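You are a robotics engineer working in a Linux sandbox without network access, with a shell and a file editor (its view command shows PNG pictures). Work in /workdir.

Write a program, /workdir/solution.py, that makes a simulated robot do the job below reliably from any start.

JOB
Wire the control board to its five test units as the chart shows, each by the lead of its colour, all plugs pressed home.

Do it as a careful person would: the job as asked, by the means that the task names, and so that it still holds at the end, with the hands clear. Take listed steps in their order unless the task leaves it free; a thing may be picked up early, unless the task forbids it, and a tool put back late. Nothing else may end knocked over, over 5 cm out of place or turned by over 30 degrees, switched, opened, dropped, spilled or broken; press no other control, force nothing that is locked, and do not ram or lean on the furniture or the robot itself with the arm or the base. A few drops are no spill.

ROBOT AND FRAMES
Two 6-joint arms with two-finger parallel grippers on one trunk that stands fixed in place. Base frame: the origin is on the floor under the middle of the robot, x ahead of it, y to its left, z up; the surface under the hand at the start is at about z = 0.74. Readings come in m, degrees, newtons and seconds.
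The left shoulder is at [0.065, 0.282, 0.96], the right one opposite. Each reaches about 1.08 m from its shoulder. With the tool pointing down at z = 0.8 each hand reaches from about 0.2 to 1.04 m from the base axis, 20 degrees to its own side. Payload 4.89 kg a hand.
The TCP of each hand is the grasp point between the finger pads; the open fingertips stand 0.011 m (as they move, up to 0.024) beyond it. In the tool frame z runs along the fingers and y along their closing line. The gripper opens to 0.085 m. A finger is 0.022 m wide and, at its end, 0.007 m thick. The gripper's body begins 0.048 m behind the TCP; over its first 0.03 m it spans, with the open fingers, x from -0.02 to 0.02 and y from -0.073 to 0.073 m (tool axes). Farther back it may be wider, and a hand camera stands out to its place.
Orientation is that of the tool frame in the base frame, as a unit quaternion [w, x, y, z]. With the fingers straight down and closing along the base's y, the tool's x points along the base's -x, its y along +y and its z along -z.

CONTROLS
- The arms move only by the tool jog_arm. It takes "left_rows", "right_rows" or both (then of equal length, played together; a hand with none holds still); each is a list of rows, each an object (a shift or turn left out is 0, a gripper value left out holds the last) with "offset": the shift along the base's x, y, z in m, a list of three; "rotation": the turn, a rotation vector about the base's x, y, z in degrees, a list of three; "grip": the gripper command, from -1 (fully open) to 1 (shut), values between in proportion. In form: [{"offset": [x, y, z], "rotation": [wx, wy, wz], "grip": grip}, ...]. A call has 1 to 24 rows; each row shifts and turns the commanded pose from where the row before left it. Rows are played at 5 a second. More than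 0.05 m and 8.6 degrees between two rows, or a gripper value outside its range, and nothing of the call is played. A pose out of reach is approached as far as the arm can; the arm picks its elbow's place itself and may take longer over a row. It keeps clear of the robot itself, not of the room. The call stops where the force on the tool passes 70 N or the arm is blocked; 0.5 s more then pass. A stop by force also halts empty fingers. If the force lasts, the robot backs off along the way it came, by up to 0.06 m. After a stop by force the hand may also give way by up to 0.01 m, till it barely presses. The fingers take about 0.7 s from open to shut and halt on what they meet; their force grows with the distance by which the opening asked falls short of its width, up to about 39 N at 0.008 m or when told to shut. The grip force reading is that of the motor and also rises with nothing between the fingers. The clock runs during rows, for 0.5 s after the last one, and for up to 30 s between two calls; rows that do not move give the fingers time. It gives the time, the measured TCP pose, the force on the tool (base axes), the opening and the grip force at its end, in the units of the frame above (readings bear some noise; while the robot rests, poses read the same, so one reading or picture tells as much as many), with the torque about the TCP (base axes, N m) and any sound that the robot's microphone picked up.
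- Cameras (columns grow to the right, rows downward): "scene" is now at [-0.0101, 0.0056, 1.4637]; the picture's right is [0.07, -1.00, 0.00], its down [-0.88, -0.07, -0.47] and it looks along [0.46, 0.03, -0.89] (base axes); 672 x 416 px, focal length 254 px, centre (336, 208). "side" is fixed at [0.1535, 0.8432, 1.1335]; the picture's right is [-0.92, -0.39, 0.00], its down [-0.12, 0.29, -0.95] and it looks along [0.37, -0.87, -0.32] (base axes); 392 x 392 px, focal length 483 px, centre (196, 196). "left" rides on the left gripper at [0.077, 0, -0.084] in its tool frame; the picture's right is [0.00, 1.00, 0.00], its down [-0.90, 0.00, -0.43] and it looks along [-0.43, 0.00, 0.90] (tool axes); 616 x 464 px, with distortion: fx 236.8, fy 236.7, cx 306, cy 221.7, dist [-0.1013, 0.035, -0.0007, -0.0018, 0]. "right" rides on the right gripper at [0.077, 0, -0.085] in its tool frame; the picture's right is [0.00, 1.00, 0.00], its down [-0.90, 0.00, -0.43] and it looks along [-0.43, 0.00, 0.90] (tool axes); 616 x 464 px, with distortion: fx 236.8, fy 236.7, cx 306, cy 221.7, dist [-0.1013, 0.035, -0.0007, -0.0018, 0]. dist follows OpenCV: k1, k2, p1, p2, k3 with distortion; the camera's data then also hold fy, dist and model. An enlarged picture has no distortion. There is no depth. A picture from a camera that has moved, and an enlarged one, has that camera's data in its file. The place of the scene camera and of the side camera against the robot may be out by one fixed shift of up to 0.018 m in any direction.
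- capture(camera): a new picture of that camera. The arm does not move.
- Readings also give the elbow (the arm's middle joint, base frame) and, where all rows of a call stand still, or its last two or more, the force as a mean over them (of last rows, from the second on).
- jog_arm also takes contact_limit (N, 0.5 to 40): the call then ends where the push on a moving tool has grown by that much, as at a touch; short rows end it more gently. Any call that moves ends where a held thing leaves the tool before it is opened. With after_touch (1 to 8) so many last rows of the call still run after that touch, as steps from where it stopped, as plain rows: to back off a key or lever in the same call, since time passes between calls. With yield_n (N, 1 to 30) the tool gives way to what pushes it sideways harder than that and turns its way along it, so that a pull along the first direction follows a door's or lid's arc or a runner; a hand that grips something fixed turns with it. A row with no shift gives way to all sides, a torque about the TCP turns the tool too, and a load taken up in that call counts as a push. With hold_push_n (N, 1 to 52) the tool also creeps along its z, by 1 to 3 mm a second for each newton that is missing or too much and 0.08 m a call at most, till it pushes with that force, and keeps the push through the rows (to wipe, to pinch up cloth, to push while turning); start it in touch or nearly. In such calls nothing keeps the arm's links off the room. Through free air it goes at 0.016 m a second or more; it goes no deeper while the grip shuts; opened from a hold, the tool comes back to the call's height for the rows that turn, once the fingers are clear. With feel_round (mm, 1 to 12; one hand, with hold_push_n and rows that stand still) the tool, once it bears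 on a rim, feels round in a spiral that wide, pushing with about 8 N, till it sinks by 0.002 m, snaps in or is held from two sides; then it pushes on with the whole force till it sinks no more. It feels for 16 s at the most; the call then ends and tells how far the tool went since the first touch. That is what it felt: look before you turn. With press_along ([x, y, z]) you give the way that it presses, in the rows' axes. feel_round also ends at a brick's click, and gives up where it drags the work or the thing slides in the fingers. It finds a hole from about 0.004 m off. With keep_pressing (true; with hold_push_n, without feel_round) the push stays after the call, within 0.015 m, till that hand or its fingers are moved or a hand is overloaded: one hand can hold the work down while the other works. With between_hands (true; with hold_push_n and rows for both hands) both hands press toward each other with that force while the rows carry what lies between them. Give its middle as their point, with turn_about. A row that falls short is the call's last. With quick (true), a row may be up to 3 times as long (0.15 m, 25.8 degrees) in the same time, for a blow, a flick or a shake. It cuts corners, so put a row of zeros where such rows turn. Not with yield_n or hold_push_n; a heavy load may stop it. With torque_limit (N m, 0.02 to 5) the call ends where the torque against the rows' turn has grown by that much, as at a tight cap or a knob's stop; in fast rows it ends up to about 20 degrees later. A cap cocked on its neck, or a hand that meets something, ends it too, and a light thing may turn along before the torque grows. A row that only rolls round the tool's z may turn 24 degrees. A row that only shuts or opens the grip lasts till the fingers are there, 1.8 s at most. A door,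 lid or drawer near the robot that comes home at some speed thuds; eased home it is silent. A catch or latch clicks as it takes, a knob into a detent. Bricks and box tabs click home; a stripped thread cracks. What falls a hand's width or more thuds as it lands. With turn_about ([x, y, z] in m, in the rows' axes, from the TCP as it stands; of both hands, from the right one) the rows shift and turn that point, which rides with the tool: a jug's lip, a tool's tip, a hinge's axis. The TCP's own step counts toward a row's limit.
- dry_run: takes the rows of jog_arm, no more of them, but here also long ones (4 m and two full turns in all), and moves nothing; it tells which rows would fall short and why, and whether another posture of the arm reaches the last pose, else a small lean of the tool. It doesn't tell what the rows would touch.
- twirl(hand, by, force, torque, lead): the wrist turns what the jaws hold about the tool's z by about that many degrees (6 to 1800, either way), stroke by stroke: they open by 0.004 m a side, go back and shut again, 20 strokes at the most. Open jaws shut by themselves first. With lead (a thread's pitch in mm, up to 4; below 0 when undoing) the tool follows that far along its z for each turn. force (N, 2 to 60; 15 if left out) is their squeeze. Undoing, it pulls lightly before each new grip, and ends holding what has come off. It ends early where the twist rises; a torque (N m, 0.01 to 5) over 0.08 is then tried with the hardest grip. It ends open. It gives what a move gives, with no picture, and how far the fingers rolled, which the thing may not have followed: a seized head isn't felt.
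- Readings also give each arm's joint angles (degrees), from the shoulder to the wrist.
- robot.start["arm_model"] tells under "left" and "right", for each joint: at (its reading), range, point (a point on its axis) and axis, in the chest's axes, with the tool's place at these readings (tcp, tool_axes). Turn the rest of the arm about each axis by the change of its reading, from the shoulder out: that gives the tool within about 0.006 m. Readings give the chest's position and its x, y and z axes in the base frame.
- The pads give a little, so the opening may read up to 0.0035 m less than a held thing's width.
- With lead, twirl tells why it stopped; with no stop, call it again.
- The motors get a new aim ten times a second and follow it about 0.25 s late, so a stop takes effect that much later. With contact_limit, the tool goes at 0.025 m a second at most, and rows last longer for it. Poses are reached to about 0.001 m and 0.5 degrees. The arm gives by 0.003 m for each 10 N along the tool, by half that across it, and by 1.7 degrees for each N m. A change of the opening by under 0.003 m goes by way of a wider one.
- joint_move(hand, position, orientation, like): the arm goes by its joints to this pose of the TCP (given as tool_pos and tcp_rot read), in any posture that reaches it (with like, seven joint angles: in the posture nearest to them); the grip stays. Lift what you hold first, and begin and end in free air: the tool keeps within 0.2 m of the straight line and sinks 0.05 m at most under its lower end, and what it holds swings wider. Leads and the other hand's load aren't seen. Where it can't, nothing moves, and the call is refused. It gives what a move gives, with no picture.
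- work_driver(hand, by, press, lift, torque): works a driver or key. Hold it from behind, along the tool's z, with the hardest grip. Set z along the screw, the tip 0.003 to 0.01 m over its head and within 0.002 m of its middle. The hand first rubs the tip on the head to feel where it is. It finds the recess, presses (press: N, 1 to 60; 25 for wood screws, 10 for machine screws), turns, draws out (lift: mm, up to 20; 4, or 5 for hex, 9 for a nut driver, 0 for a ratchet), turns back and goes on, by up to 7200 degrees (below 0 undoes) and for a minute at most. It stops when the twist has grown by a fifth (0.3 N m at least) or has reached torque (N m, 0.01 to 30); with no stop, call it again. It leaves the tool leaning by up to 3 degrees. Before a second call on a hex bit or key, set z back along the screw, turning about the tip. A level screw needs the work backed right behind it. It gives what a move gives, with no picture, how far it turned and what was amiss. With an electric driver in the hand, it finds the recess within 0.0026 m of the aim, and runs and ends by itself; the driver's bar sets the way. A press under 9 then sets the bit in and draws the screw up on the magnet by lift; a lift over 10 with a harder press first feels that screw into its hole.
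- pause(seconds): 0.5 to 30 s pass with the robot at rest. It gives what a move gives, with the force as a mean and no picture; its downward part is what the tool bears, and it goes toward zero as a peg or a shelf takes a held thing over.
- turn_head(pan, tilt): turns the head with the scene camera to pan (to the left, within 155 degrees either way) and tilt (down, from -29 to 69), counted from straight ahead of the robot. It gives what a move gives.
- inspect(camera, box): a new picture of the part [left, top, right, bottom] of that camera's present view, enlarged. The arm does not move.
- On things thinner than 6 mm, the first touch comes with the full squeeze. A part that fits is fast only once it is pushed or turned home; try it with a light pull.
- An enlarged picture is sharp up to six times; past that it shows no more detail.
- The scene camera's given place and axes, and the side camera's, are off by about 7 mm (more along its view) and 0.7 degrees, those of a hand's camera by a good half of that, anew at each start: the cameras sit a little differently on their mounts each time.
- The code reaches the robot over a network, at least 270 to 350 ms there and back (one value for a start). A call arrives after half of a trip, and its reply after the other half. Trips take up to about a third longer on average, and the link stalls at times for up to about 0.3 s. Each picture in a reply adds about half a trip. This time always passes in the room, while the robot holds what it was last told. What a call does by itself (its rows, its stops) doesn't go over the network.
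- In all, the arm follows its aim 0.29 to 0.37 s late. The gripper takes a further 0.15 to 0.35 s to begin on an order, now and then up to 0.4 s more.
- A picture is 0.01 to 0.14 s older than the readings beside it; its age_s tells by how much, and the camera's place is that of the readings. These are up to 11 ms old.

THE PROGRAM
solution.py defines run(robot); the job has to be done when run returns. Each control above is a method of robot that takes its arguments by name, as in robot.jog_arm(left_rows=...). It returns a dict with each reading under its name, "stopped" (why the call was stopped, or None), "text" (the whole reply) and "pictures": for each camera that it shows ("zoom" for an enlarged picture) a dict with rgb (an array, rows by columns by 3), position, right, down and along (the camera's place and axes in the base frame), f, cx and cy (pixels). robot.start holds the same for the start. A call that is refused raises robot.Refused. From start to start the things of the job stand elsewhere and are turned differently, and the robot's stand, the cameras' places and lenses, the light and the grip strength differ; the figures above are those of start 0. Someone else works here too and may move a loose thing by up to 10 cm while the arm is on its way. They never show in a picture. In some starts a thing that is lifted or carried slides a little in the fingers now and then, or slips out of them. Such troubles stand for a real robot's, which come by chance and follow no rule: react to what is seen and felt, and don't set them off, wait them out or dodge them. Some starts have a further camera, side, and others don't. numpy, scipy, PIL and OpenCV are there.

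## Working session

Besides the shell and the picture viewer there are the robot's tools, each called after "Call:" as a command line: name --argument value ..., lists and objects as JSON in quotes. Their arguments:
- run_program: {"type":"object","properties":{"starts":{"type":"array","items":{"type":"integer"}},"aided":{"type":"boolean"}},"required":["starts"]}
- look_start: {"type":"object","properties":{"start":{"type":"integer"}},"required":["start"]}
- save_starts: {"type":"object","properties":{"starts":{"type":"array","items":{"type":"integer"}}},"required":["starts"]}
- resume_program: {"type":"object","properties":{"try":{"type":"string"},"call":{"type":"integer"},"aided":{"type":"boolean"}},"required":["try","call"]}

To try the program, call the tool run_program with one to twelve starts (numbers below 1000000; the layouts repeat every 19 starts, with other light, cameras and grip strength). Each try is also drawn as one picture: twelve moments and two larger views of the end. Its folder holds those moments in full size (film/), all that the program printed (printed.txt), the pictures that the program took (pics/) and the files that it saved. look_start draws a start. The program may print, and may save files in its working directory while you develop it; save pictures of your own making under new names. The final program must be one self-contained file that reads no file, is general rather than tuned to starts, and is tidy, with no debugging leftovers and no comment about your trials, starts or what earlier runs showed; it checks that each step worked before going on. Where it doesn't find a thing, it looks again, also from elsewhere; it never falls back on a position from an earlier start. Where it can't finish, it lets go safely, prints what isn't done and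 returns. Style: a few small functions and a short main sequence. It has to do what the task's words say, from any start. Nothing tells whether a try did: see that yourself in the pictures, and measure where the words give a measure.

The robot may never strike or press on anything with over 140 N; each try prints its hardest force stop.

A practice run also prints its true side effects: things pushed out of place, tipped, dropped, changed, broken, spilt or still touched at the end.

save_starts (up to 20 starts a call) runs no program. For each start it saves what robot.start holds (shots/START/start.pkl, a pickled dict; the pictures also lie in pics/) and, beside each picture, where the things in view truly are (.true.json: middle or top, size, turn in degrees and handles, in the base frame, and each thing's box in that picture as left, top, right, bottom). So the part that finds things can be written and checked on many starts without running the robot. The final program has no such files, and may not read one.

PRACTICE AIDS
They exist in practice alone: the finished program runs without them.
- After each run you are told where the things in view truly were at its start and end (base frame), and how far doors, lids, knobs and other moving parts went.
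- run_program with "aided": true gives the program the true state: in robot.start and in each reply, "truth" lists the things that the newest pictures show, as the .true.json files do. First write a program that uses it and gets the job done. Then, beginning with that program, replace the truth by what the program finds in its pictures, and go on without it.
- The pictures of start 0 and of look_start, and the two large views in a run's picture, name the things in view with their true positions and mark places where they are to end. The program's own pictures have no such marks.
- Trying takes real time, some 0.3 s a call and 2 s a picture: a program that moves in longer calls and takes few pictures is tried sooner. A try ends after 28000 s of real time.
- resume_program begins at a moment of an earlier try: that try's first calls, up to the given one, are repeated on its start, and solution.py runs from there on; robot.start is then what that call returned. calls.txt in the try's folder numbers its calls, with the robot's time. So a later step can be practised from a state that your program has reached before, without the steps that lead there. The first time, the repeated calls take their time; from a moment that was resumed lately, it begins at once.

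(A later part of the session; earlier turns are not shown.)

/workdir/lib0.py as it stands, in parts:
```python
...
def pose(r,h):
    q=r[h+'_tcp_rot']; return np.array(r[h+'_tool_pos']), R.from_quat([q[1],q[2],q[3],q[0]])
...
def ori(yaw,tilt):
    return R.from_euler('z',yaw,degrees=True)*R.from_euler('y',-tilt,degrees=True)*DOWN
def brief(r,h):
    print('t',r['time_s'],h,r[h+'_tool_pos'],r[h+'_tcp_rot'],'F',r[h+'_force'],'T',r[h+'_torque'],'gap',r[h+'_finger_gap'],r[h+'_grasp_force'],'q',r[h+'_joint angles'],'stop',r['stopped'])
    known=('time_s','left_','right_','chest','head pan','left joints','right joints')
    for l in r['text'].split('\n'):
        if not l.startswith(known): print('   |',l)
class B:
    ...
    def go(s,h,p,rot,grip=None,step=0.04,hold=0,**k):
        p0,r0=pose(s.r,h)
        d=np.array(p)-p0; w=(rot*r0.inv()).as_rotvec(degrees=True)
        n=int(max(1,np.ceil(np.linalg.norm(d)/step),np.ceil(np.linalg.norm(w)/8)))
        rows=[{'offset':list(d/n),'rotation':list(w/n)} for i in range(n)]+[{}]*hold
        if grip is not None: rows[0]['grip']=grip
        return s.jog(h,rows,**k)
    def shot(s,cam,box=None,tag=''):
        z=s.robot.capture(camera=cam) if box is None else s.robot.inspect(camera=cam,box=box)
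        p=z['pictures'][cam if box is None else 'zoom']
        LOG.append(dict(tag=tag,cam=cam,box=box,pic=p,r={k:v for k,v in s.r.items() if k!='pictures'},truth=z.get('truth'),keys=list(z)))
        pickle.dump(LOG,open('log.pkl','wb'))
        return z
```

```bash
cd /workdir; d=$(ls -d runs/* | tail -1); echo $d;  cat $d/printed.txt | sed 's/ q \[.*\] stop.*//' | cut -c1-400 | grep -v "changed by as much"
```

```text
runs/006_start0
=== offset (0, 0)
t 41.4 right [0.4302, -0.0442, 0.8127] [0.383, 0.002, 0.924, -0.001] F [0.8, -1.2, 0.1] T [-0.02, 0.0, 0.02] gap 0.0132 38.5
t 42.8 right [0.4302, -0.0442, 0.8127] [0.383, -0.002, 0.924, 0.001] F [0.1, 0.1, 0.5] T [-0.05, -0.01, 0.0] gap 0.0132 39.1
t 44.8 right [0.4308, -0.0443, 0.8061] [0.383, -0.001, 0.924, 0.0] F [0.3, 0.1, 0.1] T [0.01, -0.05, 0.02] gap 0.0126 38.8
t 46.2 right [0.4306, -0.0441, 0.8123] [0.383, -0.002, 0.924, 0.001] F [-0.3, 0.4, -0.2] T [0.01, -0.01, 0.01] gap 0.0126 39.4
=== offset (0.001, 0)
t 47.6 right [0.4305, -0.0441, 0.8128] [0.382, 0.003, 0.924, -0.002] F [-0.2, -0.2, -0.6] T [0.01, -0.02, 0.02] gap 0.0126 38.9
t 49.0 right [0.4315, -0.0439, 0.8131] [0.382, -0.002, 0.924, 0.001] F [0.5, 0.8, -0.9] T [0.0, 0.02, -0.01] gap 0.0126 38.9
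t 50.6 right [0.4308, -0.0439, 0.8086] [0.38, -0.002, 0.925, 0.0] F [-1.8, 0.5, 0.6] T [-0.02, 0.09, 0.01] gap 0.0126 39.1
t 52.0 right [0.431, -0.0438, 0.8147] [0.382, -0.001, 0.924, 0.0] F [0.4, 1.2, 0.2] T [0.01, -0.01, -0.03] gap 0.0126 38.9
=== offset (-0.001, 0)
t 53.5 right [0.4303, -0.0437, 0.8137] [0.382, -0.001, 0.924, 0.0] F [-0.3, 0.3, -0.1] T [-0.01, 0.05, 0.01] gap 0.0126 39.0
t 55.0 right [0.429, -0.0447, 0.8117] [0.382, -0.002, 0.924, 0.001] F [0.2, 1.0, -0.3] T [0.0, 0.04, 0.01] gap 0.0126 38.2
t 56.7 right [0.4302, -0.0449, 0.8089] [0.383, -0.001, 0.924, 0.001] F [2.0, 0.3, 0.5] T [0.01, -0.1, -0.01] gap 0.0126 39.3
t 58.1 right [0.4293, -0.045, 0.8139] [0.382, -0.001, 0.924, 0.0] F [-0.3, 0.5, 0.4] T [0.03, 0.0, 0.04] gap 0.0126 38.2
=== offset (0.0017, 0)
t 59.5 right [0.4323, -0.0435, 0.8141] [0.382, -0.001, 0.924, 0.0] F [-0.7, 0.3, 0.0] T [0.01, 0.04, 0.0] gap 0.0126 38.5
t 61.0 right [0.4323, -0.0446, 0.8116] [0.385, 0.002, 0.923, -0.001] F [0.4, -0.1, -0.3] T [0.02, 0.01, 0.01] gap 0.0126 39.2
t 62.6 right [0.4323, -0.0449, 0.8086] [0.385, 0.002, 0.923, -0.001] F [1.4, 0.7, 1.5] T [0.02, -0.02, 0.03] gap 0.0126 38.5
t 64.1 right [0.4312, -0.0448, 0.8143] [0.385, 0.001, 0.923, 0.0] F [-0.6, 0.0, -1.0] T [0.02, 0.0, 0.0] gap 0.0126 39.2
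=== offset (-0.0017, 0)
t 65.6 right [0.4291, -0.0428, 0.8131] [0.385, 0.002, 0.923, -0.001] F [-0.2, 0.1, -0.4] T [0.03, -0.01, -0.02] gap 0.0126 39.1
t 67.0 right [0.4291, -0.044, 0.8111] [0.38, -0.003, 0.925, 0.001] F [-0.5, 1.1, -0.1] T [0.01, -0.01, -0.01] gap 0.0126 39.0
t 68.7 right [0.4298, -0.0441, 0.8085] [0.382, -0.002, 0.924, 0.0] F [1.0, -0.4, 0.8] T [-0.02, -0.06, 0.02] gap 0.0126 38.5
t 70.2 right [0.4288, -0.0449, 0.8142] [0.381, -0.003, 0.925, 0.001] F [0.3, 0.5, -0.7] T [0.02, 0.02, -0.04] gap 0.0126 38.9
=== offset (0, 0.001)
t 71.7 right [0.4304, -0.043, 0.8134] [0.381, 0.002, 0.925, -0.001] F [-0.1, 0.3, 1.1] T [-0.01, 0.02, 0.01] gap 0.0126 38.1
t 73.2 right [0.4302, -0.0431, 0.8128] [0.386, -0.003, 0.923, 0.001] F [0.2, -0.8, -0.7] T [0.01, 0.02, 0.0] gap 0.0126 38.7
t 75.0 right [0.4299, -0.0432, 0.8084] [0.384, -0.003, 0.924, 0.0] F [-3.1, 0.2, -0.4] T [-0.02, 0.05, 0.01] gap 0.0126 38.8
t 76.3 right [0.431, -0.0429, 0.8143] [0.386, -0.002, 0.923, 0.001] F [-0.3, -0.3, -0.7] T [0.01, -0.01, -0.01] gap 0.0126 38.4
=== offset (0, -0.001)
t 77.8 right [0.4304, -0.0453, 0.8132] [0.381, 0.002, 0.925, -0.001] F [0.0, -0.2, -0.7] T [0.0, -0.01, -0.01] gap 0.0126 38.5
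t 79.3 right [0.4304, -0.045, 0.812] [0.381, 0.002, 0.925, -0.001] F [1.2, -0.1, 0.5] T [0.0, 0.03, 0.03] gap 0.0126 39.1
t 81.0 right [0.4306, -0.0444, 0.8073] [0.381, 0.002, 0.925, -0.001] F [-0.2, 0.8, -0.5] T [0.05, 0.0, 0.03] gap 0.0126 39.4
t 82.4 right [0.4302, -0.0445, 0.8142] [0.381, 0.002, 0.925, -0.001] F [-0.3, 0.0, -0.3] T [0.01, -0.01, -0.02] gap 0.0126 38.9
=== offset (0, 0.0017)
t 83.8 right [0.4302, -0.0423, 0.8131] [0.385, -0.003, 0.923, 0.001] F [-0.4, -0.4, -0.6] T [-0.01, 0.01, 0.01] gap 0.0126 39.6
t 85.2 right [0.4302, -0.0423, 0.8119] [0.381, 0.001, 0.925, -0.001] F [0.1, -0.9, -0.5] T [0.03, 0.0, 0.03] gap 0.0126 39.3
t 87.0 right [0.4303, -0.0424, 0.8083] [0.381, 0.0, 0.925, -0.001] F [0.4, -0.3, 1.0] T [-0.04, -0.03, -0.03] gap 0.0126 38.7
t 88.4 right [0.4306, -0.0434, 0.815] [0.381, 0.0, 0.925, -0.001] F [-0.5, -0.1, 1.0] T [0.02, 0.02, -0.01] gap 0.0126 38.8
=== offset (0, -0.0017)
t 89.9 right [0.4308, -0.0447, 0.8124] [0.385, 0.002, 0.923, 0.004] F [-0.1, 0.6, 0.3] T [-0.03, -0.02, -0.01] gap 0.0126 38.5
t 91.3 right [0.4299, -0.0455, 0.8127] [0.381, 0.0, 0.925, 0.0] F [0.4, 0.6, 0.0] T [0.0, 0.0, -0.02] gap 0.0126 39.1
t 93.2 right [0.4303, -0.0452, 0.8082] [0.381, 0.001, 0.925, 0.0] F [1.1, 0.4, 0.7] T [0.01, -0.02, 0.04] gap 0.0126 38.6
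t 94.6 right [0.4302, -0.0454, 0.814] [0.381, 0.0, 0.925, -0.001] F [0.3, -0.1, 0.8] T [-0.02, 0.01, 0.02] gap 0.0126 38.4
=== feel (0.0025, 0.001)
t 96.0 right [0.4319, -0.043, 0.8133] [0.381, 0.0, 0.925, -0.001] F [-0.3, 0.0, -0.6] T [0.04, -0.02, 0.02] gap 0.0126 39.2
t 97.5 right [0.433, -0.0431, 0.8109] [0.385, 0.001, 0.923, 0.0] F [0.6, 0.4, 0.0] T [0.01, -0.01, 0.04] gap 0.0126 38.8
t 109.1 right [0.4303, -0.0438, 0.8043] [0.388, 0.006, 0.921, -0.001] F [-2.1, -0.4, 0.2] T [0.0, 0.06, 0.01] gap 0.0126 38.8
   | the right tool went since the first touch: [-0.0026, -0.0006, -0.0044]
   | stopped in row 5 (right hand): it sank and bears again, or is held from two sides; the commanded pose is now the measured one
{'name': 'white plug', 'centre': [0.355, 0.178, 0.747], 'size': [0.013, 0.013, 0.042], 'yaw': 6.0, 'tilt': 86, 'foot_top_z': [0.739, 0.755]}
{'name': 'white plug', 'centre': [0.45, -0.044, 0.792], 'size': [0.013, 0.013, 0.042], 'yaw': 89.0, 'tilt': 1, 'foot_top_z': [0.771, 0.814]}
t 111.5 right [0.4305, -0.0436, 0.8155] [0.388, 0.006, 0.921, -0.001] F [0.2, 0.2, -1.0] T [-0.04, -0.01, 0.02] gap 0.0126 38.8
=== feel (-0.003, -0.001)
t 112.9 right [0.4273, -0.0452, 0.8138] [0.384, 0.003, 0.923, -0.001] F [0.5, 0.9, -0.6] T [-0.01, -0.02, 0.01] gap 0.0126 39.1
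t 114.3 right [0.4275, -0.0451, 0.8108] [0.38, -0.002, 0.925, 0.002] F [-0.3, -0.7, -0.6] T [0.0, -0.01, 0.04] gap 0.0126 39.0
t 120.8 right [0.4299, -0.0443, 0.8006] [0.392, -0.003, 0.92, 0.003] F [-0.9, 0.3, 1.9] T [-0.03, 0.02, 0.0] gap 0.0126 38.7
   | the right tool went since the first touch: [0.0024, 0.0009, -0.0078]
   | heard: snap
   | stopped in row 5 (right hand): it sank and bears again, or is held from two sides; the commanded pose is now the measured one
{'name': 'white plug', 'centre': [0.355, 0.178, 0.748], 'size': [0.013, 0.013, 0.042], 'yaw': 6.0, 'tilt': 85, 'foot_top_z': [0.739, 0.756]}
{'name': 'white plug', 'centre': [0.449, -0.044, 0.789], 'size': [0.013, 0.013, 0.042], 'yaw': 91.0, 'tilt': 2, 'foot_top_z': [0.768, 0.811]}
t 123.3 right [0.43, -0.0443, 0.8007] [0.391, -0.003, 0.921, 0.004] F [0.3, 0.1, -3.1] T [0.02, 0.1, 0.03] gap 0.0126 39.2
t 125.2 right [0.4302, -0.0443, 0.8008] [0.389, -0.003, 0.921, 0.004] F [-2.3, 0.3, -8.5] T [0.0, 0.2, 0.03] gap 0.0126 38.7
t 127.0 right [0.4299, -0.0442, 0.8025] [0.389, -0.003, 0.921, 0.004] F [-3.1, 0.0, -7.6] T [-0.01, 0.23, 0.05] gap 0.0126 38.4
t 128.9 right [0.4299, -0.0442, 0.8027] [0.389, -0.003, 0.921, 0.004] F [-2.2, 0.8, -7.8] T [-0.02, 0.28, 0.01] gap 0.0126 39.1
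t 130.7 right [0.4297, -0.0443, 0.8069] [0.392, -0.003, 0.92, 0.004] F [-4.1, 0.0, -0.3] T [-0.03, 0.13, 0.01] gap 0.0126 38.6
   | heard: pop
t 132.4 right [0.4296, -0.0441, 0.8074] [0.393, -0.003, 0.919, 0.004] F [-0.3, 0.0, 1.2] T [0.02, -0.01, 0.0] gap 0.0126 38.9
t 134.4 right [0.4297, -0.0441, 0.8073] [0.392, -0.003, 0.92, 0.004] F [0.3, 0.5, 0.0] T [0.03, -0.01, 0.0] gap 0.0126 38.1
t 136.2 right [0.4298, -0.044, 0.8085] [0.392, -0.003, 0.92, 0.004] F [-0.1, -0.3, -1.2] T [0.0, 0.02, 0.03] gap 0.0126 38.9
t 138.0 right [0.4295, -0.043, 0.8092] [0.392, -0.003, 0.92, 0.004] F [-0.1, -0.2, 0.0] T [-0.01, 0.0, 0.01] gap 0.0126 39.1
t 139.8 right [0.4295, -0.0437, 0.8102] [0.392, -0.003, 0.92, 0.004] F [0.2, 0.1, 0.4] T [-0.01, 0.03, 0.02] gap 0.0126 38.9
t 141.6 right [0.4294, -0.0439, 0.811] [0.392, -0.003, 0.92, 0.004] F [-0.8, -0.2, -0.5] T [-0.02, 0.05, 0.01] gap 0.0126 38.9
t 143.5 right [0.4294, -0.0439, 0.811] [0.392, -0.003, 0.92, 0.004] F [-0.6, -0.7, -0.3] T [-0.03, 0.02, -0.02] gap 0.0126 38.4
t 145.4 right [0.4294, -0.0446, 0.8128] [0.392, -0.003, 0.92, 0.004] F [-0.2, 0.0, 0.5] T [0.01, 0.03, 0.04] gap 0.0126 38.7
t 147.2 right [0.4295, -0.0445, 0.8137] [0.392, -0.003, 0.92, 0.004] F [-0.1, 0.3, -0.3] T [-0.02, 0.03, 0.01] gap 0.0126 39.0
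{'name': 'white plug', 'centre': [0.355, 0.177, 0.747], 'size': [0.013, 0.013, 0.042], 'yaw': 6.0, 'tilt': 90, 'foot_top_z': [0.74, 0.753]}
{'name': 'white plug', 'centre': [0.449, -0.044, 0.802], 'size': [0.013, 0.013, 0.042], 'yaw': 91.0, 'tilt': 2, 'foot_top_z': [0.781, 0.824]}
```

```bash
cd /workdir; cat > ik.py <<'E'
import pickle, numpy as np, json
from scipy.spatial.transform import Rotation as R
from lib0 import ori
np.set_printoptions(precision=3,suppress=True,linewidth=200)
d=pickle.load(open('shots/0/start.pkl','rb'))
J=[0,1,3,4,5,6]
def fk(m,q):
    Rm=np.eye(3); t=np.array(d['chest position']); pts=[];ax=[]
    for k,j in enumerate(J):
        a=np.array(m['axis'][j]);p=np.array(m['point'][j])
        pts.append(Rm@p+t);ax.append(Rm@a)
        r=R.from_rotvec(a/np.linalg.norm(a)*np.radians(q[k]-m['at'][j])).as_matrix()
        t=t+Rm@(p-r@p); Rm=Rm@r
    return Rm@m['tcp']+t,Rm@np.array(m['tool_axes']).T,np.array(pts),np.array(ax)
def ik(m,p,yaw,tilt):
    q=np.array(m['at'])[J]; p0=np.array(m['tcp'])+d['chest position']
    for s in list(np.linspace(0,1,15))+[1]*6:
        P=p0+(p-p0)*s; Rt=ori(yaw*s,tilt*s).as_matrix()
        t,Rm,pts,ax=fk(m,q)
        e=np.r_[P-t,R.from_matrix(Rt@Rm.T).as_rotvec()]
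        Jm=np.vstack([np.cross(ax,t-pts).T,ax.T])
        q=q+np.degrees(np.linalg.solve(Jm.T@Jm+1e-4*np.eye(6),Jm.T@e))
    t,Rm,pts,ax=fk(m,q)
    rg=np.array(m['range'])[J]
    ok=np.linalg.norm(t-p)<0.002 and (q>rg[:,0]+2).all() and (q<rg[:,1]-2).all()
    return ok,q,pts
if __name__=='__main__':
  for h in('left','right'):
    m=d['arm_model'][h]
    print(h)
    for x in (0.45,0.5):
      for y in (0.28,0.17,0.0,-0.18,-0.29):
        for tilt in (45,35):
            ok,q,pts=ik(m,np.array([x-0.02,y,0.803]),0,tilt); print('ins',x,y,tilt,ok,q.round(),pts[3],pts[5])
    for s in (0,1,6,7,9,13,15,16,2):
        for t in json.load(open(f'shots/{s}/pics/000_scene.true.json'))['things']:
            if t['name'] in('red plug','yellow plug'):
                a=np.radians(t['yaw']+90); p=np.array(t['centre'])+[-0.015*np.cos(a),-0.015*np.sin(a),0.019]
                ok,q,pts=ik(m,p,t['yaw']-90,-45); print(s,t['name'],t['centre'],t['yaw'],ok,q.round(),pts[3],pts[5])
E
python3 ik.py
```

```text
left
ins 0.45 0.28 45 True [  2.  46. 160. 251.  91.   1.] [0.192 0.409 0.903] [0.33  0.28  0.903]
ins 0.45 0.28 35 True [  2.  29. 159. 223.  91.   1.] [0.213 0.409 0.944] [0.349 0.28  0.919]
ins 0.45 0.17 45 True [ 27.  38. 149. 228. 109.  20.] [0.249 0.317 0.908] [0.33  0.17  0.903]
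ins 0.45 0.17 35 True [ 24.  27. 148. 208. 104.  20.] [0.266 0.32  0.947] [0.349 0.17  0.919]
ins 0.45 0.0 45 True [ 48.  38. 127. 199. 122.  38.] [0.297 0.147 0.918] [ 0.33  -0.     0.903]
ins 0.45 0.0 35 True [ 45.  32. 126. 185. 114.  39.] [0.318 0.153 0.957] [ 0.349 -0.     0.919]
ins 0.45 -0.18 45 True [ 59.  46.  99. 173. 128.  50.] [ 0.323 -0.039  0.929] [ 0.33  -0.18   0.903]
ins 0.45 -0.18 35 True [ 57.  43.  98. 162. 119.  51.] [ 0.347 -0.032  0.966] [ 0.349 -0.18   0.919]
ins 0.45 -0.29 45 True [ 64.  55.  78. 157. 129.  55.] [ 0.333 -0.152  0.934] [ 0.33  -0.29   0.903]
ins 0.45 -0.29 35 True [ 62.  53.  77. 148. 120.  57.] [ 0.358 -0.146  0.97 ] [ 0.349 -0.29   0.919]
ins 0.5 0.28 45 True [  1.  40. 154. 239.  91.   1.] [0.241 0.409 0.903] [0.38  0.28  0.903]
ins 0.5 0.28 35 True [  1.  28. 152. 214.  91.   1.] [0.262 0.409 0.944] [0.399 0.28  0.919]
ins 0.5 0.17 45 True [ 23.  37. 143. 223. 106.  17.] [0.29  0.316 0.906] [0.38  0.17  0.903]
ins 0.5 0.17 35 True [ 21.  29. 142. 204. 102.  17.] [0.308 0.318 0.946] [0.399 0.17  0.919]
ins 0.5 0.0 45 True [ 43.  39. 123. 198. 119.  34.] [0.337 0.148 0.915] [ 0.38  -0.     0.903]
ins 0.5 0.0 35 True [ 41.  34. 122. 184. 112.  35.] [0.357 0.154 0.954] [ 0.399 -0.     0.919]
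ins 0.5 -0.18 45 True [ 56.  48.  96. 173. 126.  46.] [ 0.364 -0.036  0.925] [ 0.38  -0.18   0.903]
ins 0.5 -0.18 35 True [ 53.  45.  94. 162. 117.  48.] [ 0.388 -0.03   0.963] [ 0.399 -0.18   0.919]
ins 0.5 -0.29 45 True [ 60.  57.  74. 158. 128.  51.] [ 0.375 -0.149  0.93 ] [ 0.38  -0.29   0.903]
ins 0.5 -0.29 35 True [ 58.  55.  73. 148. 119.  53.] [ 0.4   -0.143  0.967] [ 0.399 -0.29   0.919]
0 red plug [0.211, -0.014, 0.746] 1.0 True [ 64.  41.  95.  93. 107. -18.] [ 0.296 -0.078  1.003] [ 0.213 -0.129  0.865]
0 red plug [0.259, -0.013, 0.747] 0.0 True [ 60.  42.  93.  94. 111. -22.] [ 0.332 -0.071  1.003] [ 0.259 -0.128  0.866]
0 yellow plug [0.335, 0.322, 0.746] -7.0 True [ 28.  23. 143. 147. 131. -62.] [0.287 0.293 0.969] [0.321 0.207 0.865]
0 yellow plug [0.383, 0.316, 0.746] -8.0 True [ 25.  26. 138. 147. 132. -66.] [0.325 0.287 0.965] [0.367 0.202 0.865]
1 red plug [0.242, -0.19, 0.746] -2.0 True [ 68.  61.  53.  72. 107. -17.] [ 0.326 -0.26   1.004] [ 0.238 -0.305  0.865]
1 red plug [0.29, -0.192, 0.746] -2.0 True [ 65.  63.  49.  70. 109. -20.] [ 0.367 -0.257  1.003] [ 0.286 -0.307  0.865]
1 yellow plug [0.294, 0.318, 0.746] 14.0 True [ 26.  21. 139. 127. 123. -40.] [0.318 0.288 0.99 ] [0.322 0.206 0.865]
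1 yellow plug [0.341, 0.329, 0.746] 14.0 True [ 21.  24. 135. 128. 125. -45.] [0.352 0.298 0.986] [0.369 0.217 0.865]
6 red plug [0.243, -0.202, 0.746] -2.0 True [ 68.  63.  49.  70. 106. -17.] [ 0.327 -0.273  1.004] [ 0.239 -0.317  0.865]
6 red plug [0.291, -0.204, 0.746] -2.0 True [ 65.  66.  44.  68. 108. -20.] [ 0.369 -0.269  1.003] [ 0.287 -0.319  0.865]
6 yellow plug [0.277, 0.322, 0.746] 4.0 True [ 29.  20. 144. 135. 126. -47.] [0.276 0.29  0.984] [0.285 0.207 0.865]
6 yellow plug [0.325, 0.325, 0.746] 4.0 True [ 25.  22. 140. 136. 128. -51.] [0.312 0.293 0.98 ] [0.333 0.21  0.865]
7 red plug [0.221, -0.171, 0.746] -7.0 True [ 70.  57.  61.  77. 109. -20.] [ 0.292 -0.242  1.003] [ 0.207 -0.286  0.865]
7 red plug [0.269, -0.176, 0.746] -7.0 True [ 67.  59.  57.  76. 111. -22.] [ 0.334 -0.242  1.002] [ 0.255 -0.291  0.865]
7 yellow plug [0.297, 0.299, 0.746] -1.0 True [ 32.  21. 141. 135. 127. -49.] [0.287 0.268 0.982] [0.295 0.184 0.865]
7 yellow plug [0.345, 0.298, 0.746] -1.0 True [ 29.  24. 136. 135. 129. -53.] [0.324 0.267 0.978] [0.343 0.183 0.865]
9 red plug [0.212, -0.03, 0.746] 0.0 True [ 65.  42.  92.  92. 108. -18.] [ 0.295 -0.095  1.003] [ 0.212 -0.145  0.865]
9 red plug [0.26, -0.031, 0.747] 0.0 True [ 61.  43.  90.  92. 110. -21.] [ 0.335 -0.09   1.003] [ 0.26  -0.146  0.866]
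9 yellow plug [0.239, 0.293, 0.746] -8.0 True [ 41.  18. 147. 137. 126. -47.] [0.23  0.262 0.984] [0.223 0.179 0.865]
9 yellow plug [0.287, 0.286, 0.746] -8.0 True [ 37.  21. 143. 138. 128. -52.] [0.265 0.257 0.98 ] [0.271 0.172 0.865]
13 red plug [0.235, -0.169, 0.746] 39.0 True [59. 58. 60. 73. 85.  5.] [ 0.423 -0.187  1.007] [ 0.308 -0.259  0.865]
13 red plug [0.271, -0.127, 0.747] 38.0 True [55. 55. 66. 76. 88.  2.] [ 0.449 -0.143  1.008] [ 0.342 -0.218  0.866]
13 yellow plug [0.277, 0.344, 0.746] -32.0 False [ 32.  34. 163. 196. 135. -89.] [0.162 0.347 0.937] [0.216 0.246 0.865]
13 yellow plug [0.318, 0.319, 0.746] -32.0 True [ 32.  31. 156. 186. 135. -90.] [0.203 0.322 0.937] [0.257 0.221 0.865]
15 red plug [0.248, -0.184, 0.746] -22.0 True [ 72.  57.  63.  83. 117. -31.] [ 0.273 -0.241  0.997] [ 0.205 -0.291  0.865]
15 red plug [0.292, -0.203, 0.746] -22.0 True [ 69.  60.  56.  80. 119. -33.] [ 0.312 -0.255  0.995] [ 0.249 -0.31   0.865]
15 yellow plug [0.338, 0.266, 0.746] 8.0 True [ 31.  25. 129. 123. 123. -41.] [0.357 0.234 0.989] [0.354 0.152 0.865]
15 yellow plug [0.386, 0.273, 0.746] 8.0 True [ 27.  28. 125. 123. 125. -45.] [0.393 0.241 0.986] [0.402 0.159 0.865]
16 red plug [0.298, -0.18, 0.746] -5.0 True [ 65.  61.  53.  74. 111. -22.] [ 0.364 -0.243  1.001] [ 0.288 -0.295  0.865]
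16 red plug [0.346, -0.184, 0.746] -5.0 True [ 62.  64.  48.  72. 113. -25.] [ 0.406 -0.242  1.   ] [ 0.336 -0.299  0.865]
16 yellow plug [0.391, 0.343, 0.746] -10.0 True [ 21.  27. 141. 157. 134. -74.] [0.313 0.314 0.955] [0.371 0.229 0.865]
16 yellow plug [0.439, 0.335, 0.746] -10.0 True [ 20.  30. 134. 154. 134. -76.] [0.357 0.305 0.953] [0.419 0.221 0.865]
2 red plug [0.24, -0.067, 0.746] 12.0 True [ 61.  47.  81.  85. 102. -12.] [ 0.355 -0.124  1.005] [ 0.264 -0.18   0.865]
2 red plug [0.287, -0.057, 0.746] 12.0 True [ 57.  48.  80.  85. 105. -15.] [ 0.393 -0.109  1.004] [ 0.311 -0.17   0.865]
2 yellow plug [0.366, 0.384, 0.746] -9.0 True [ 16.  27. 148. 168. 135. -80.] [0.277 0.35  0.949] [0.348 0.27  0.865]
2 yellow plug [0.414, 0.377, 0.746] -9.0 True [ 15.  29. 141. 164. 135. -81.] [0.322 0.342 0.947] [0.396 0.263 0.865]
right
ins 0.45 0.28 45 True [ 64.  54.  80. 159. 129.  55.] [0.332 0.142 0.933] [0.33  0.28  0.903]
ins 0.45 0.28 35 True [ 61.  51.  79. 149. 120.  56.] [0.357 0.136 0.969] [0.348 0.28  0.919]
ins 0.45 0.17 45 True [ 59.  46. 101. 174. 127.  50.] [0.322 0.028 0.928] [0.33  0.17  0.903]
ins 0.45 0.17 35 True [ 56.  42. 100. 163. 119.  51.] [0.345 0.022 0.965] [0.348 0.17  0.919]
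ins 0.45 0.0 45 True [ 48.  38. 127. 199. 122.  38.] [ 0.297 -0.147  0.918] [ 0.33  -0.     0.903]
ins 0.45 0.0 35 True [ 45.  32. 126. 185. 114.  39.] [ 0.317 -0.153  0.957] [ 0.348 -0.     0.919]
ins 0.45 -0.18 45 True [ 25.  38. 150. 230. 107.  18.] [ 0.245 -0.326  0.907] [ 0.33  -0.18   0.903]
ins 0.45 -0.18 35 True [ 22.  27. 149. 209. 103.  19.] [ 0.262 -0.329  0.947] [ 0.348 -0.18   0.919]
ins 0.45 -0.29 45 True [ -1.  47. 161. 254.  89.  -1.] [ 0.185 -0.416  0.903] [ 0.33  -0.29   0.903]
ins 0.45 -0.29 35 True [ -1.  29. 160. 224.  89.  -1.] [ 0.207 -0.416  0.944] [ 0.348 -0.29   0.919]
ins 0.5 0.28 45 True [ 60.  56.  77. 159. 128.  51.] [0.374 0.139 0.929] [0.38  0.28  0.903]
ins 0.5 0.28 35 True [ 58.  54.  75. 149. 119.  53.] [0.399 0.133 0.966] [0.398 0.28  0.919]
ins 0.5 0.17 45 True [ 55.  48.  97. 175. 125.  45.] [0.363 0.026 0.924] [0.38  0.17  0.903]
ins 0.5 0.17 35 True [ 53.  44.  96. 163. 117.  47.] [0.386 0.02  0.962] [0.398 0.17  0.919]
ins 0.5 0.0 45 True [ 43.  39. 123. 198. 119.  34.] [ 0.337 -0.148  0.915] [ 0.38  -0.     0.903]
ins 0.5 0.0 35 True [ 41.  34. 122. 184. 112.  35.] [ 0.357 -0.154  0.954] [ 0.398 -0.     0.919]
ins 0.5 -0.18 45 True [ 21.  37. 144. 225. 105.  15.] [ 0.286 -0.325  0.906] [ 0.38  -0.18   0.903]
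ins 0.5 -0.18 35 True [ 19.  28. 143. 205. 101.  16.] [ 0.304 -0.327  0.946] [ 0.398 -0.18   0.919]
ins 0.5 -0.29 45 True [ -1.  41. 154. 240.  89.  -1.] [ 0.236 -0.416  0.903] [ 0.38  -0.29   0.903]
ins 0.5 -0.29 35 True [ -1.  28. 152. 215.  90.  -1.] [ 0.257 -0.416  0.944] [ 0.398 -0.29   0.919]
0 red plug [0.211, -0.014, 0.746] 1.0 True [ 25.  47. 159. 228.  50. 122.] [ 0.184 -0.354  0.899] [ 0.213 -0.129  0.865]
0 red plug [0.259, -0.013, 0.747] 0.0 True [ 21.  41. 155. 216.  49. 119.] [ 0.217 -0.352  0.903] [ 0.259 -0.128  0.866]
0 yellow plug [0.335, 0.322, 0.746] -7.0 True [ 53.  53.  99. 193.  69. 158.] [0.368 0.    0.871] [0.321 0.207 0.865]
0 yellow plug [0.383, 0.316, 0.746] -8.0 True [ 49.  54.  97. 191.  68. 156.] [ 0.403 -0.009  0.872] [0.367 0.202 0.865]
1 red plug [0.242, -0.19, 0.746] -2.0 False [-34.  23. 177. 172.  53.  49.] [ 0.091 -0.432  0.983] [ 0.238 -0.305  0.865]
1 red plug [0.29, -0.192, 0.746] -2.0 False [-26.  19. 168. 165.  50.  58.] [ 0.145 -0.453  0.973] [ 0.286 -0.307  0.865]
1 yellow plug [0.294, 0.318, 0.746] 14.0 True [ 51.  51. 100. 182.  56. 137.] [ 0.384 -0.009  0.885] [0.322 0.206 0.865]
1 yellow plug [0.341, 0.329, 0.746] 14.0 True [ 48.  53.  94. 176.  54. 134.] [ 0.423 -0.001  0.887] [0.369 0.217 0.865]
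6 red plug [0.243, -0.202, 0.746] -2.0 False [-38.  13. 176. 159.  55.  44.] [ 0.09  -0.435  0.987] [ 0.239 -0.317  0.865]
6 red plug [0.291, -0.204, 0.746] -2.0 False [-29.  16. 168. 160.  51.  55.] [ 0.143 -0.458  0.977] [ 0.287 -0.319  0.865]
6 yellow plug [0.277, 0.322, 0.746] 4.0 True [ 55.  51. 102. 191.  63. 150.] [ 0.348 -0.002  0.875] [0.285 0.207 0.865]
6 yellow plug [0.325, 0.325, 0.746] 4.0 True [ 51.  53.  98. 187.  61. 147.] [ 0.386 -0.003  0.877] [0.333 0.21  0.865]
7 red plug [0.221, -0.171, 0.746] -7.0 False [-39. -38. 180. 114.  53.  49.] [ 0.047 -0.4    0.984] [ 0.204 -0.287  0.867]
7 red plug [0.269, -0.176, 0.746] -7.0 False [-26.  38. 175. 196.  48.  64.] [ 0.105 -0.434  0.967] [ 0.255 -0.291  0.865]
7 yellow plug [0.297, 0.299, 0.746] -1.0 True [ 53.  50. 105. 195.  65. 153.] [ 0.348 -0.026  0.873] [0.295 0.184 0.865]
7 yellow plug [0.345, 0.298, 0.746] -1.0 True [ 49.  51. 102. 191.  63. 150.] [ 0.386 -0.031  0.875] [0.343 0.183 0.865]
9 red plug [0.212, -0.03, 0.746] 0.0 True [ 21.  49. 162. 230.  49. 119.] [ 0.171 -0.369  0.902] [ 0.212 -0.145  0.865]
9 red plug [0.26, -0.031, 0.747] 0.0 True [ 17.  41. 157. 215.  48. 114.] [ 0.206 -0.367  0.909] [ 0.26  -0.146  0.866]
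9 yellow plug [0.239, 0.293, 0.746] -8.0 True [ 60.  50. 110. 202.  74. 164.] [ 0.286 -0.019  0.868] [0.223 0.179 0.865]
9 yellow plug [0.287, 0.286, 0.746] -8.0 True [ 55.  50. 109. 200.  71. 160.] [ 0.322 -0.032  0.87 ] [0.271 0.172 0.865]
13 red plug [0.235, -0.169, 0.746] 39.0 True [ -6.  14. 152. 130.  60.  36.] [ 0.258 -0.432  0.994] [ 0.308 -0.259  0.865]
13 red plug [0.271, -0.127, 0.747] 38.0 True [  2.  18. 145. 133.  55.  44.] [ 0.304 -0.404  0.988] [ 0.342 -0.218  0.866]
13 yellow plug [0.277, 0.344, 0.746] -32.0 False [ 66.  54.  97. 196.  96. 186.] [0.266 0.07  0.866] [0.216 0.246 0.865]
13 yellow plug [0.318, 0.319, 0.746] -32.0 False [ 62.  53. 100. 198.  93. 183.] [0.298 0.039 0.866] [0.257 0.221 0.865]
15 red plug [0.248, -0.184, 0.746] -22.0 False [-58. -10. 190. 150.  55.  45.] [ 0.025 -0.351  0.987] [ 0.205 -0.291  0.865]
15 red plug [0.292, -0.203, 0.746] -22.0 False [-41.  10. 183. 175.  48.  64.] [ 0.054 -0.405  0.997] [ 0.235 -0.306  0.895]
15 yellow plug [0.338, 0.266, 0.746] 8.0 True [ 46.  49. 106. 186.  56. 137.] [ 0.395 -0.068  0.884] [0.354 0.152 0.865]
15 yellow plug [0.386, 0.273, 0.746] 8.0 True [ 43.  51. 101. 181.  55. 135.] [ 0.434 -0.064  0.887] [0.402 0.159 0.865]
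16 red plug [0.298, -0.18, 0.746] -5.0 False [-22.  25. 168. 177.  47.  66.] [ 0.145 -0.447  0.965] [ 0.288 -0.295  0.865]
16 red plug [0.346, -0.184, 0.746] -5.0 True [-19.  23. 161. 171.  47.  71.] [ 0.197 -0.459  0.959] [ 0.336 -0.299  0.865]
16 yellow plug [0.391, 0.343, 0.746] -10.0 True [ 51.  56.  92. 188.  70. 159.] [0.41  0.021 0.87 ] [0.371 0.229 0.865]
16 yellow plug [0.439, 0.335, 0.746] -10.0 True [ 47.  57.  89. 185.  67. 156.] [0.448 0.009 0.872] [0.419 0.221 0.865]
2 red plug [0.24, -0.067, 0.746] 12.0 True [  9.  30. 160. 188.  45.  86.] [ 0.2   -0.39   0.941] [ 0.264 -0.18   0.865]
2 red plug [0.287, -0.057, 0.746] 12.0 True [ 10.  29. 153. 180.  45.  87.] [ 0.248 -0.381  0.94 ] [ 0.311 -0.17   0.865]
2 yellow plug [0.366, 0.384, 0.746] -9.0 True [ 55.  58.  86. 186.  72. 161.] [0.397 0.066 0.869] [0.348 0.27  0.865]
2 yellow plug [0.414, 0.377, 0.746] -9.0 True [ 51.  59.  83. 183.  69. 158.] [0.436 0.054 0.871] [0.396 0.263 0.865]
```

```bash
cd /workdir; cat > exp.py <<'E'
def run(robot):
    b=B(robot); h='left'
    pl,_=pose(b.r,'left'); pr,_=pose(b.r,'right')
    dl=(np.array([0.33,0.42,1.15])-pl)/10; dr=(np.array([0.33,-0.45,1.25])-pr)/10
    b.r=robot.jog_arm(left_rows=[{'offset':list(dl)}]*10,right_rows=[{'offset':list(dr)}]*10)
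    brief(b.r,'left');brief(b.r,'right')
    b.r=robot.turn_head(pan=0,tilt=50); print(list(b.r), list(b.r.get('pictures',{})))
    p=b.shot('scene',tag='scene')['pictures']['scene']
    X=np.array([[x,y,z] for x,z in((0.55,0.74),(0.85,1.02)) for y in(-0.35,0.4)])-p['position']
    u=p['cx']+p['f']*(X@p['right'])/(X@p['along']); v=p['cy']+p['f']*(X@p['down'])/(X@p['along'])
    b.shot('scene',[int(u.min()),int(v.min()),int(u.max()),int(v.max())],'chart')
    b.go(h,[0.43,0.03,1.0],ori(0,-15),hold=1)
    b.shot(h,None,'over')
    for p,yaw,tilt in [([0.475,0.2,0.88],0,0),([0.475,0.02,0.87],-70,0),([0.475,0.02,0.87],0,0),([0.475,0.02,0.87],70,0),([0.475,-0.18,0.88],0,0)]:
        b.go(h,p,ori(yaw,tilt),hold=1)
        b.shot(h,[106,40,506,340],'row')
    for y in (-0.1,0.2):
        b.go(h,[0.37,y,0.9],ori(0,-15),hold=1)
        b.shot(h,None,'leads')
    T=b.shot('scene',tag='scene')['truth']
    for name in ('white plug','brown plug','blue plug'):
        t=[t for t in b.robot.start['truth'] if t['name']==name][0]
        a=np.radians(t['yaw']+90); u=np.array([np.cos(a),np.sin(a),0]); w=np.array([-u[1],u[0],0])
        for s in (-1,1):
            b.go(h,np.array(t['centre'])+[0,0,0.085]+w*0.05*s+u*0.03,ori(t['yaw']-90,-20),hold=1,grip=0)
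            b.shot(h,[206+s*70,100,406+s*70,250],name)
    z=robot.dry_run(left_rows=[{'offset':[0,-0.1,0]},{'offset':[-0.2,-0.25,0.1]},{'offset':[0,-1,0]}]); print(z)
E
cat lib0.py exp.py > solution.py
```

```text
(no output)
```

Call:
run_program --starts '[1,2,3,4,5,6,7,8,9,10,11,12]' --aided true

```text
start 1: the program ran to its end; ended at 51 s after 34 calls; force stops 0; side effects: none; picture: runs/007_start1/film.png
truly, at the start (base frame, m): brown lead middle [0.331, -0.167, 0.743]; brown plug middle [0.316, -0.059, 0.747], turned -5.0 degrees; brown plug middle [0.364, -0.063, 0.746], turned -5.0 degrees; red lead middle [0.262, -0.297, 0.743]; red plug middle [0.242, -0.19, 0.746], turned -2.0 degrees; red plug middle [0.29, -0.192, 0.746], turned -2.0 degrees; yellow lead middle [0.343, 0.221, 0.743]; yellow plug middle [0.294, 0.318, 0.746], turned 14.0 degrees; yellow plug middle [0.341, 0.329, 0.746], turned 14.0 degrees; white lead middle [0.351, 0.065, 0.743]; white plug middle [0.316, 0.167, 0.746], turned 6.0 degrees; white plug middle [0.364, 0.172, 0.746], turned 6.0 degrees; blue lead middle [0.3, -0.039, 0.743]; blue plug middle [0.23, 0.044, 0.746], turned 27.0 degrees; blue plug middle [0.273, 0.066, 0.746], turned 27.0 degrees; wiring chart middle [0.723, -0.03, 0.873], turned -80.0 degrees
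truly, at the end (base frame, m): brown lead middle [0.331, -0.167, 0.743]; brown plug middle [0.316, -0.059, 0.747], turned -5.0 degrees; brown plug middle [0.364, -0.063, 0.746], turned -5.0 degrees; red lead middle [0.262, -0.297, 0.743]; red plug middle [0.242, -0.19, 0.746], turned -2.0 degrees; red plug middle [0.29, -0.192, 0.746], turned -2.0 degrees; yellow lead middle [0.343, 0.221, 0.743]; yellow plug middle [0.294, 0.318, 0.746], turned 14.0 degrees; yellow plug middle [0.341, 0.329, 0.746], turned 14.0 degrees; white lead middle [0.351, 0.065, 0.743]; white plug middle [0.316, 0.167, 0.746], turned 6.0 degrees; white plug middle [0.364, 0.172, 0.746], turned 6.0 degrees; blue lead middle [0.3, -0.039, 0.743]; blue plug middle [0.23, 0.044, 0.746], turned 27.0 degrees; blue plug middle [0.273, 0.066, 0.746], turned 27.0 degrees; ribbed belt middle [0.28, 0.47, 0.744], turned -90.0 degrees
the last pose from here)', 'truth': [{'name': 'brown lead', 'centre': [0.331, -0.167, 0.743], 'corners': [[0.31, -0.235, 0.742], [0.346, -0.236, 0.742], [0.362, -0.083, 0.746], [0.314, -0.079, 0.748]], 'top_z': 0.748}, {'name': 'brown plug', 'centre': [0.316, -0.059, 0.747], 'size': [0.016, 0.013, 0.042], 'yaw': -5.0, 'tilt': 88, 'foot_top_z': [0.74, 0.754]}, {'name': 'brown plug', 'centre': [0.364, -0.063, 0.746], 'size': [0.016, 0.013, 0.042], 'yaw': -5.0, 'tilt': 90, 'foot_top_z': [0.74, 0.753]}, {'name': 'red lead', 'centre': [0.262, -0.297, 0.743], 'corners': [[0.239, -0.363, 0.742], [0.276, -0.37, 0.742], [0.289, -0.212, 0.746], [0.241, -0.21, 0.746]], 'top_z': 0.746}, {'name': 'red plug', 'centre': [0.242, -0.19, 0.746], 'size': [0.016, 0.013, 0.042], 'yaw': -2.0, 'tilt': 90, 'foot_top_z': [0.74, 0.753]}, {'name': 'red plug', 'centre': [0.29, -0.192, 0.746], 'size':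 [0.016, 0.013, 0.042], 'yaw': -2.0, 'tilt': 90, 'foot_top_z': [0.74, 0.753]}, {'name': 'yellow lead', 'centre': [0.343, 0.221, 0.743], 'corners': [[0.299, 0.298, 0.746], [0.34, 0.15, 0.742], [0.371, 0.154, 0.742], [0.345, 0.31, 0.746]], 'top_z': 0.746}, {'name': 'yellow plug', 'centre': [0.294, 0.318, 0.746], 'size': [0.013, 0.013, 0.042], 'yaw': 14.0, 'tilt': 90, 'foot_top_z': [0.74, 0.753]}, {'name': 'yellow plug', 'centre': [0.341, 0.329, 0.746], 'size': [0.013, 0.013, 0.042], 'yaw': 14.0, 'tilt': 90, 'foot_top_z': [0.74, 0.753]}, {'name': 'white lead', 'centre': [0.351, 0.065, 0.743], 'corners': [[0.318, 0.147, 0.746], [0.343, -0.007, 0.742], [0.379, -0.001, 0.742], [0.366, 0.152, 0.746]], 'top_z': 0.746}, {'name': 'white plug', 'centre': [0.316, 0.167, 0.746], 'size': [0.013, 0.013, 0.042], 'yaw': 6.0, 'tilt': 90, 'foot_top_z': [0.74, 0.753]}, {'name': 'white plug', 'centre': [0.364, 0.172, 0.746], 'size': [0.013, 0.013, 0.042], 'yaw': 6.0, 'tilt': 90, 'foot_top_z': [0.74, 0.753]}, {'name': 'blue lead', 'centre': [0.3, -0.039, 0.743], 'corners': [[0.24, 0.026, 0.746], [0.314, -0.106, 0.742], [0.349, -0.091, 0.742], [0.282, 0.048, 0.746]], 'top_z': 0.746}, {'name': 'blue plug', 'centre': [0.23, 0.044, 0.746], 'size': [0.013, 0.013, 0.042], 'yaw': 27.0, 'tilt': 90, 'foot_top_z': [0.74, 0.753]}, {'name': 'blue plug', 'centre': [0.273, 0.066, 0.746], 'size': [0.013, 0.013, 0.042], 'yaw': 27.0, 'tilt': 90, 'foot_top_z': [0.74, 0.753]}, {'name': 'ribbed belt', 'centre': [0.28, 0.47, 0.744], 'size': [0.1, 0.1, 0.009], 'yaw': -90.0, 'tilt': 0, 'foot_top_z': [0.74, 0.749]}], 'pictures': {}}

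start 2: the program ran to its end; ended at 50 s after 34 calls; force stops 0; side effects: none; picture: runs/007_start2/film.png
truly, at the start (base frame, m): brown lead middle [0.38, -0.091, 0.743]; brown plug middle [0.329, 0.003, 0.746], turned 19.0 degrees; brown plug middle [0.374, 0.019, 0.746], turned 19.0 degrees; red lead middle [0.286, -0.166, 0.743]; red plug middle [0.24, -0.067, 0.746], turned 12.0 degrees; red plug middle [0.287, -0.057, 0.746], turned 12.0 degrees; yellow lead middle [0.374, 0.276, 0.743]; yellow plug middle [0.366, 0.384, 0.746], turned -9.0 degrees; yellow plug middle [0.414, 0.377, 0.746], turned -9.0 degrees; white lead middle [0.366, 0.116, 0.743]; white plug middle [0.325, 0.206, 0.746], turned 26.0 degrees; white plug middle [0.368, 0.228, 0.746], turned 26.0 degrees; blue lead middle [0.223, 0.024, 0.743]; blue plug middle [0.243, 0.13, 0.746], turned -24.0 degrees; blue plug middle [0.287, 0.111, 0.746], turned -24.0 degrees; wiring chart middle [0.711, -0.004, 0.873], turned -98.0 degrees
truly, at the end (base frame, m): brown lead middle [0.38, -0.091, 0.743]; brown plug middle [0.329, 0.003, 0.746], turned 19.0 degrees; brown plug middle [0.374, 0.019, 0.746], turned 19.0 degrees; red lead middle [0.286, -0.166, 0.743]; red plug middle [0.24, -0.067, 0.746], turned 12.0 degrees; red plug middle [0.287, -0.057, 0.746], turned 12.0 degrees; yellow lead middle [0.374, 0.276, 0.743]; yellow plug middle [0.366, 0.384, 0.746], turned -9.0 degrees; yellow plug middle [0.414, 0.377, 0.746], turned -9.0 degrees; white lead middle [0.366, 0.116, 0.743]; white plug middle [0.325, 0.206, 0.746], turned 26.0 degrees; white plug middle [0.368, 0.228, 0.746], turned 26.0 degrees; blue lead middle [0.223, 0.024, 0.743]; blue plug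 middle [0.243, 0.13, 0.746], turned -24.0 degrees; blue plug middle [0.287, 0.111, 0.746], turned -24.0 degrees; frame wheel middle [0.39, 0.48, 0.769], turned -90.0 degrees
st pose from here)', 'truth': [{'name': 'brown lead', 'centre': [0.38, -0.091, 0.743], 'corners': [[0.335, -0.016, 0.746], [0.383, -0.164, 0.742], [0.416, -0.15, 0.742], [0.381, 0.0, 0.746]], 'top_z': 0.746}, {'name': 'brown plug', 'centre': [0.329, 0.003, 0.746], 'size': [0.016, 0.013, 0.042], 'yaw': 19.0, 'tilt': 90, 'foot_top_z': [0.74, 0.753]}, {'name': 'brown plug', 'centre': [0.374, 0.019, 0.746], 'size': [0.016, 0.013, 0.042], 'yaw': 19.0, 'tilt': 90, 'foot_top_z': [0.74, 0.753]}, {'name': 'red lead', 'centre': [0.286, -0.166, 0.743], 'corners': [[0.244, -0.087, 0.746], [0.281, -0.236, 0.742], [0.318, -0.233, 0.742], [0.291, -0.077, 0.746]], 'top_z': 0.746}, {'name': 'red plug', 'centre': [0.24, -0.067, 0.746], 'size': [0.016, 0.013, 0.042], 'yaw': 12.0, 'tilt': 90, 'foot_top_z': [0.74, 0.753]}, {'name': 'red plug', 'centre': [0.287, -0.057, 0.746], 'size': [0.016, 0.013, 0.042], 'yaw': 12.0, 'tilt': 90, 'foot_top_z': [0.74, 0.753]}, {'name': 'yellow lead', 'centre': [0.374, 0.276, 0.743], 'corners': [[0.343, 0.212, 0.742], [0.378, 0.206, 0.742], [0.411, 0.357, 0.746], [0.363, 0.364, 0.746]], 'top_z': 0.746}, {'name': 'yellow plug', 'centre': [0.366, 0.384, 0.746], 'size': [0.013, 0.013, 0.042], 'yaw': -9.0, 'tilt': 90, 'foot_top_z': [0.74, 0.753]}, {'name': 'yellow plug', 'centre': [0.414, 0.377, 0.746], 'size': [0.013, 0.013, 0.042], 'yaw': -9.0, 'tilt': 90, 'foot_top_z': [0.74, 0.753]}, {'name': 'white lead', 'centre': [0.366, 0.116, 0.743], 'corners': [[0.334, 0.188, 0.746], [0.354, 0.043, 0.742], [0.385, 0.049, 0.742], [0.377, 0.21, 0.746]], 'top_z': 0.746}, {'name': 'white plug', 'centre':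 [0.325, 0.206, 0.746], 'size': [0.013, 0.013, 0.042], 'yaw': 26.0, 'tilt': 90, 'foot_top_z': [0.74, 0.753]}, {'name': 'white plug', 'centre': [0.368, 0.228, 0.746], 'size': [0.013, 0.013, 0.042], 'yaw': 26.0, 'tilt': 90, 'foot_top_z': [0.74, 0.753]}, {'name': 'blue lead', 'centre': [0.223, 0.024, 0.743], 'corners': [[0.181, -0.034, 0.742], [0.213, -0.047, 0.742], [0.278, 0.093, 0.746], [0.234, 0.112, 0.746]], 'top_z': 0.746}, {'name': 'blue plug', 'centre': [0.243, 0.13, 0.746], 'size': [0.013, 0.013, 0.042], 'yaw': -24.0, 'tilt': 90, 'foot_top_z': [0.74, 0.753]}, {'name': 'blue plug', 'centre': [0.287, 0.111, 0.746], 'size': [0.013, 0.013, 0.042], 'yaw': -24.0, 'tilt': 90, 'foot_top_z': [0.74, 0.753]}, {'name': 'frame wheel', 'centre': [0.39, 0.48, 0.769], 'size': [0.029, 0.05, 0.05], 'yaw': -90.0, 'tilt': 0, 'foot_top_z': [0.744, 0.794]}], 'pictures': {}}

start 3: the program ran to its end; ended at 50 s after 34 calls; force stops 0; side effects: none; picture: runs/007_start3/film.png
truly, at the start (base frame, m): brown lead middle [0.373, -0.162, 0.743]; brown plug middle [0.375, -0.053, 0.746], turned -14.0 degrees; brown plug middle [0.422, -0.065, 0.746], turned -15.0 degrees; red lead middle [0.304, -0.255, 0.743]; red plug middle [0.286, -0.147, 0.746], turned -4.0 degrees; red plug middle [0.334, -0.15, 0.747], turned -4.0 degrees; yellow lead middle [0.279, 0.205, 0.743]; yellow plug middle [0.297, 0.312, 0.746], turned -22.0 degrees; yellow plug middle [0.341, 0.294, 0.746], turned -22.0 degrees; white lead middle [0.426, 0.163, 0.743]; white plug middle [0.385, 0.262, 0.746], turned 14.0 degrees; white plug middle [0.432, 0.273, 0.746], turned 14.0 degrees; blue lead middle [0.32, -0.067, 0.743]; blue plug middle [0.296, 0.009, 0.746], turned 35.0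 degrees; blue plug middle [0.335, 0.036, 0.746], turned 35.0 degrees; spares carton middle [0.405, -0.4, 0.75], turned -85.0 degrees
truly, at the end (base frame, m): brown lead middle [0.373, -0.162, 0.743]; brown plug middle [0.375, -0.053, 0.746], turned -14.0 degrees; brown plug middle [0.422, -0.065, 0.746], turned -15.0 degrees; red lead middle [0.304, -0.255, 0.743]; red plug middle [0.286, -0.147, 0.746], turned -4.0 degrees; red plug middle [0.334, -0.15, 0.747], turned -4.0 degrees; yellow lead middle [0.279, 0.205, 0.743]; yellow plug middle [0.297, 0.312, 0.746], turned -22.0 degrees; yellow plug middle [0.341, 0.294, 0.746], turned -22.0 degrees; white lead middle [0.426, 0.163, 0.743]; white plug middle [0.385, 0.262, 0.746], turned 14.0 degrees; white plug middle [0.432, 0.273, 0.746], turned 14.0 degrees; blue lead middle [0.32, -0.067, 0.743]; blue plug middle [0.296, 0.009, 0.746], turned 35.0 degrees; blue plug middle [0.335, 0.036, 0.746], turned 35.0 degrees; spares carton middle [0.405, -0.4, 0.75], turned -85.0 degrees
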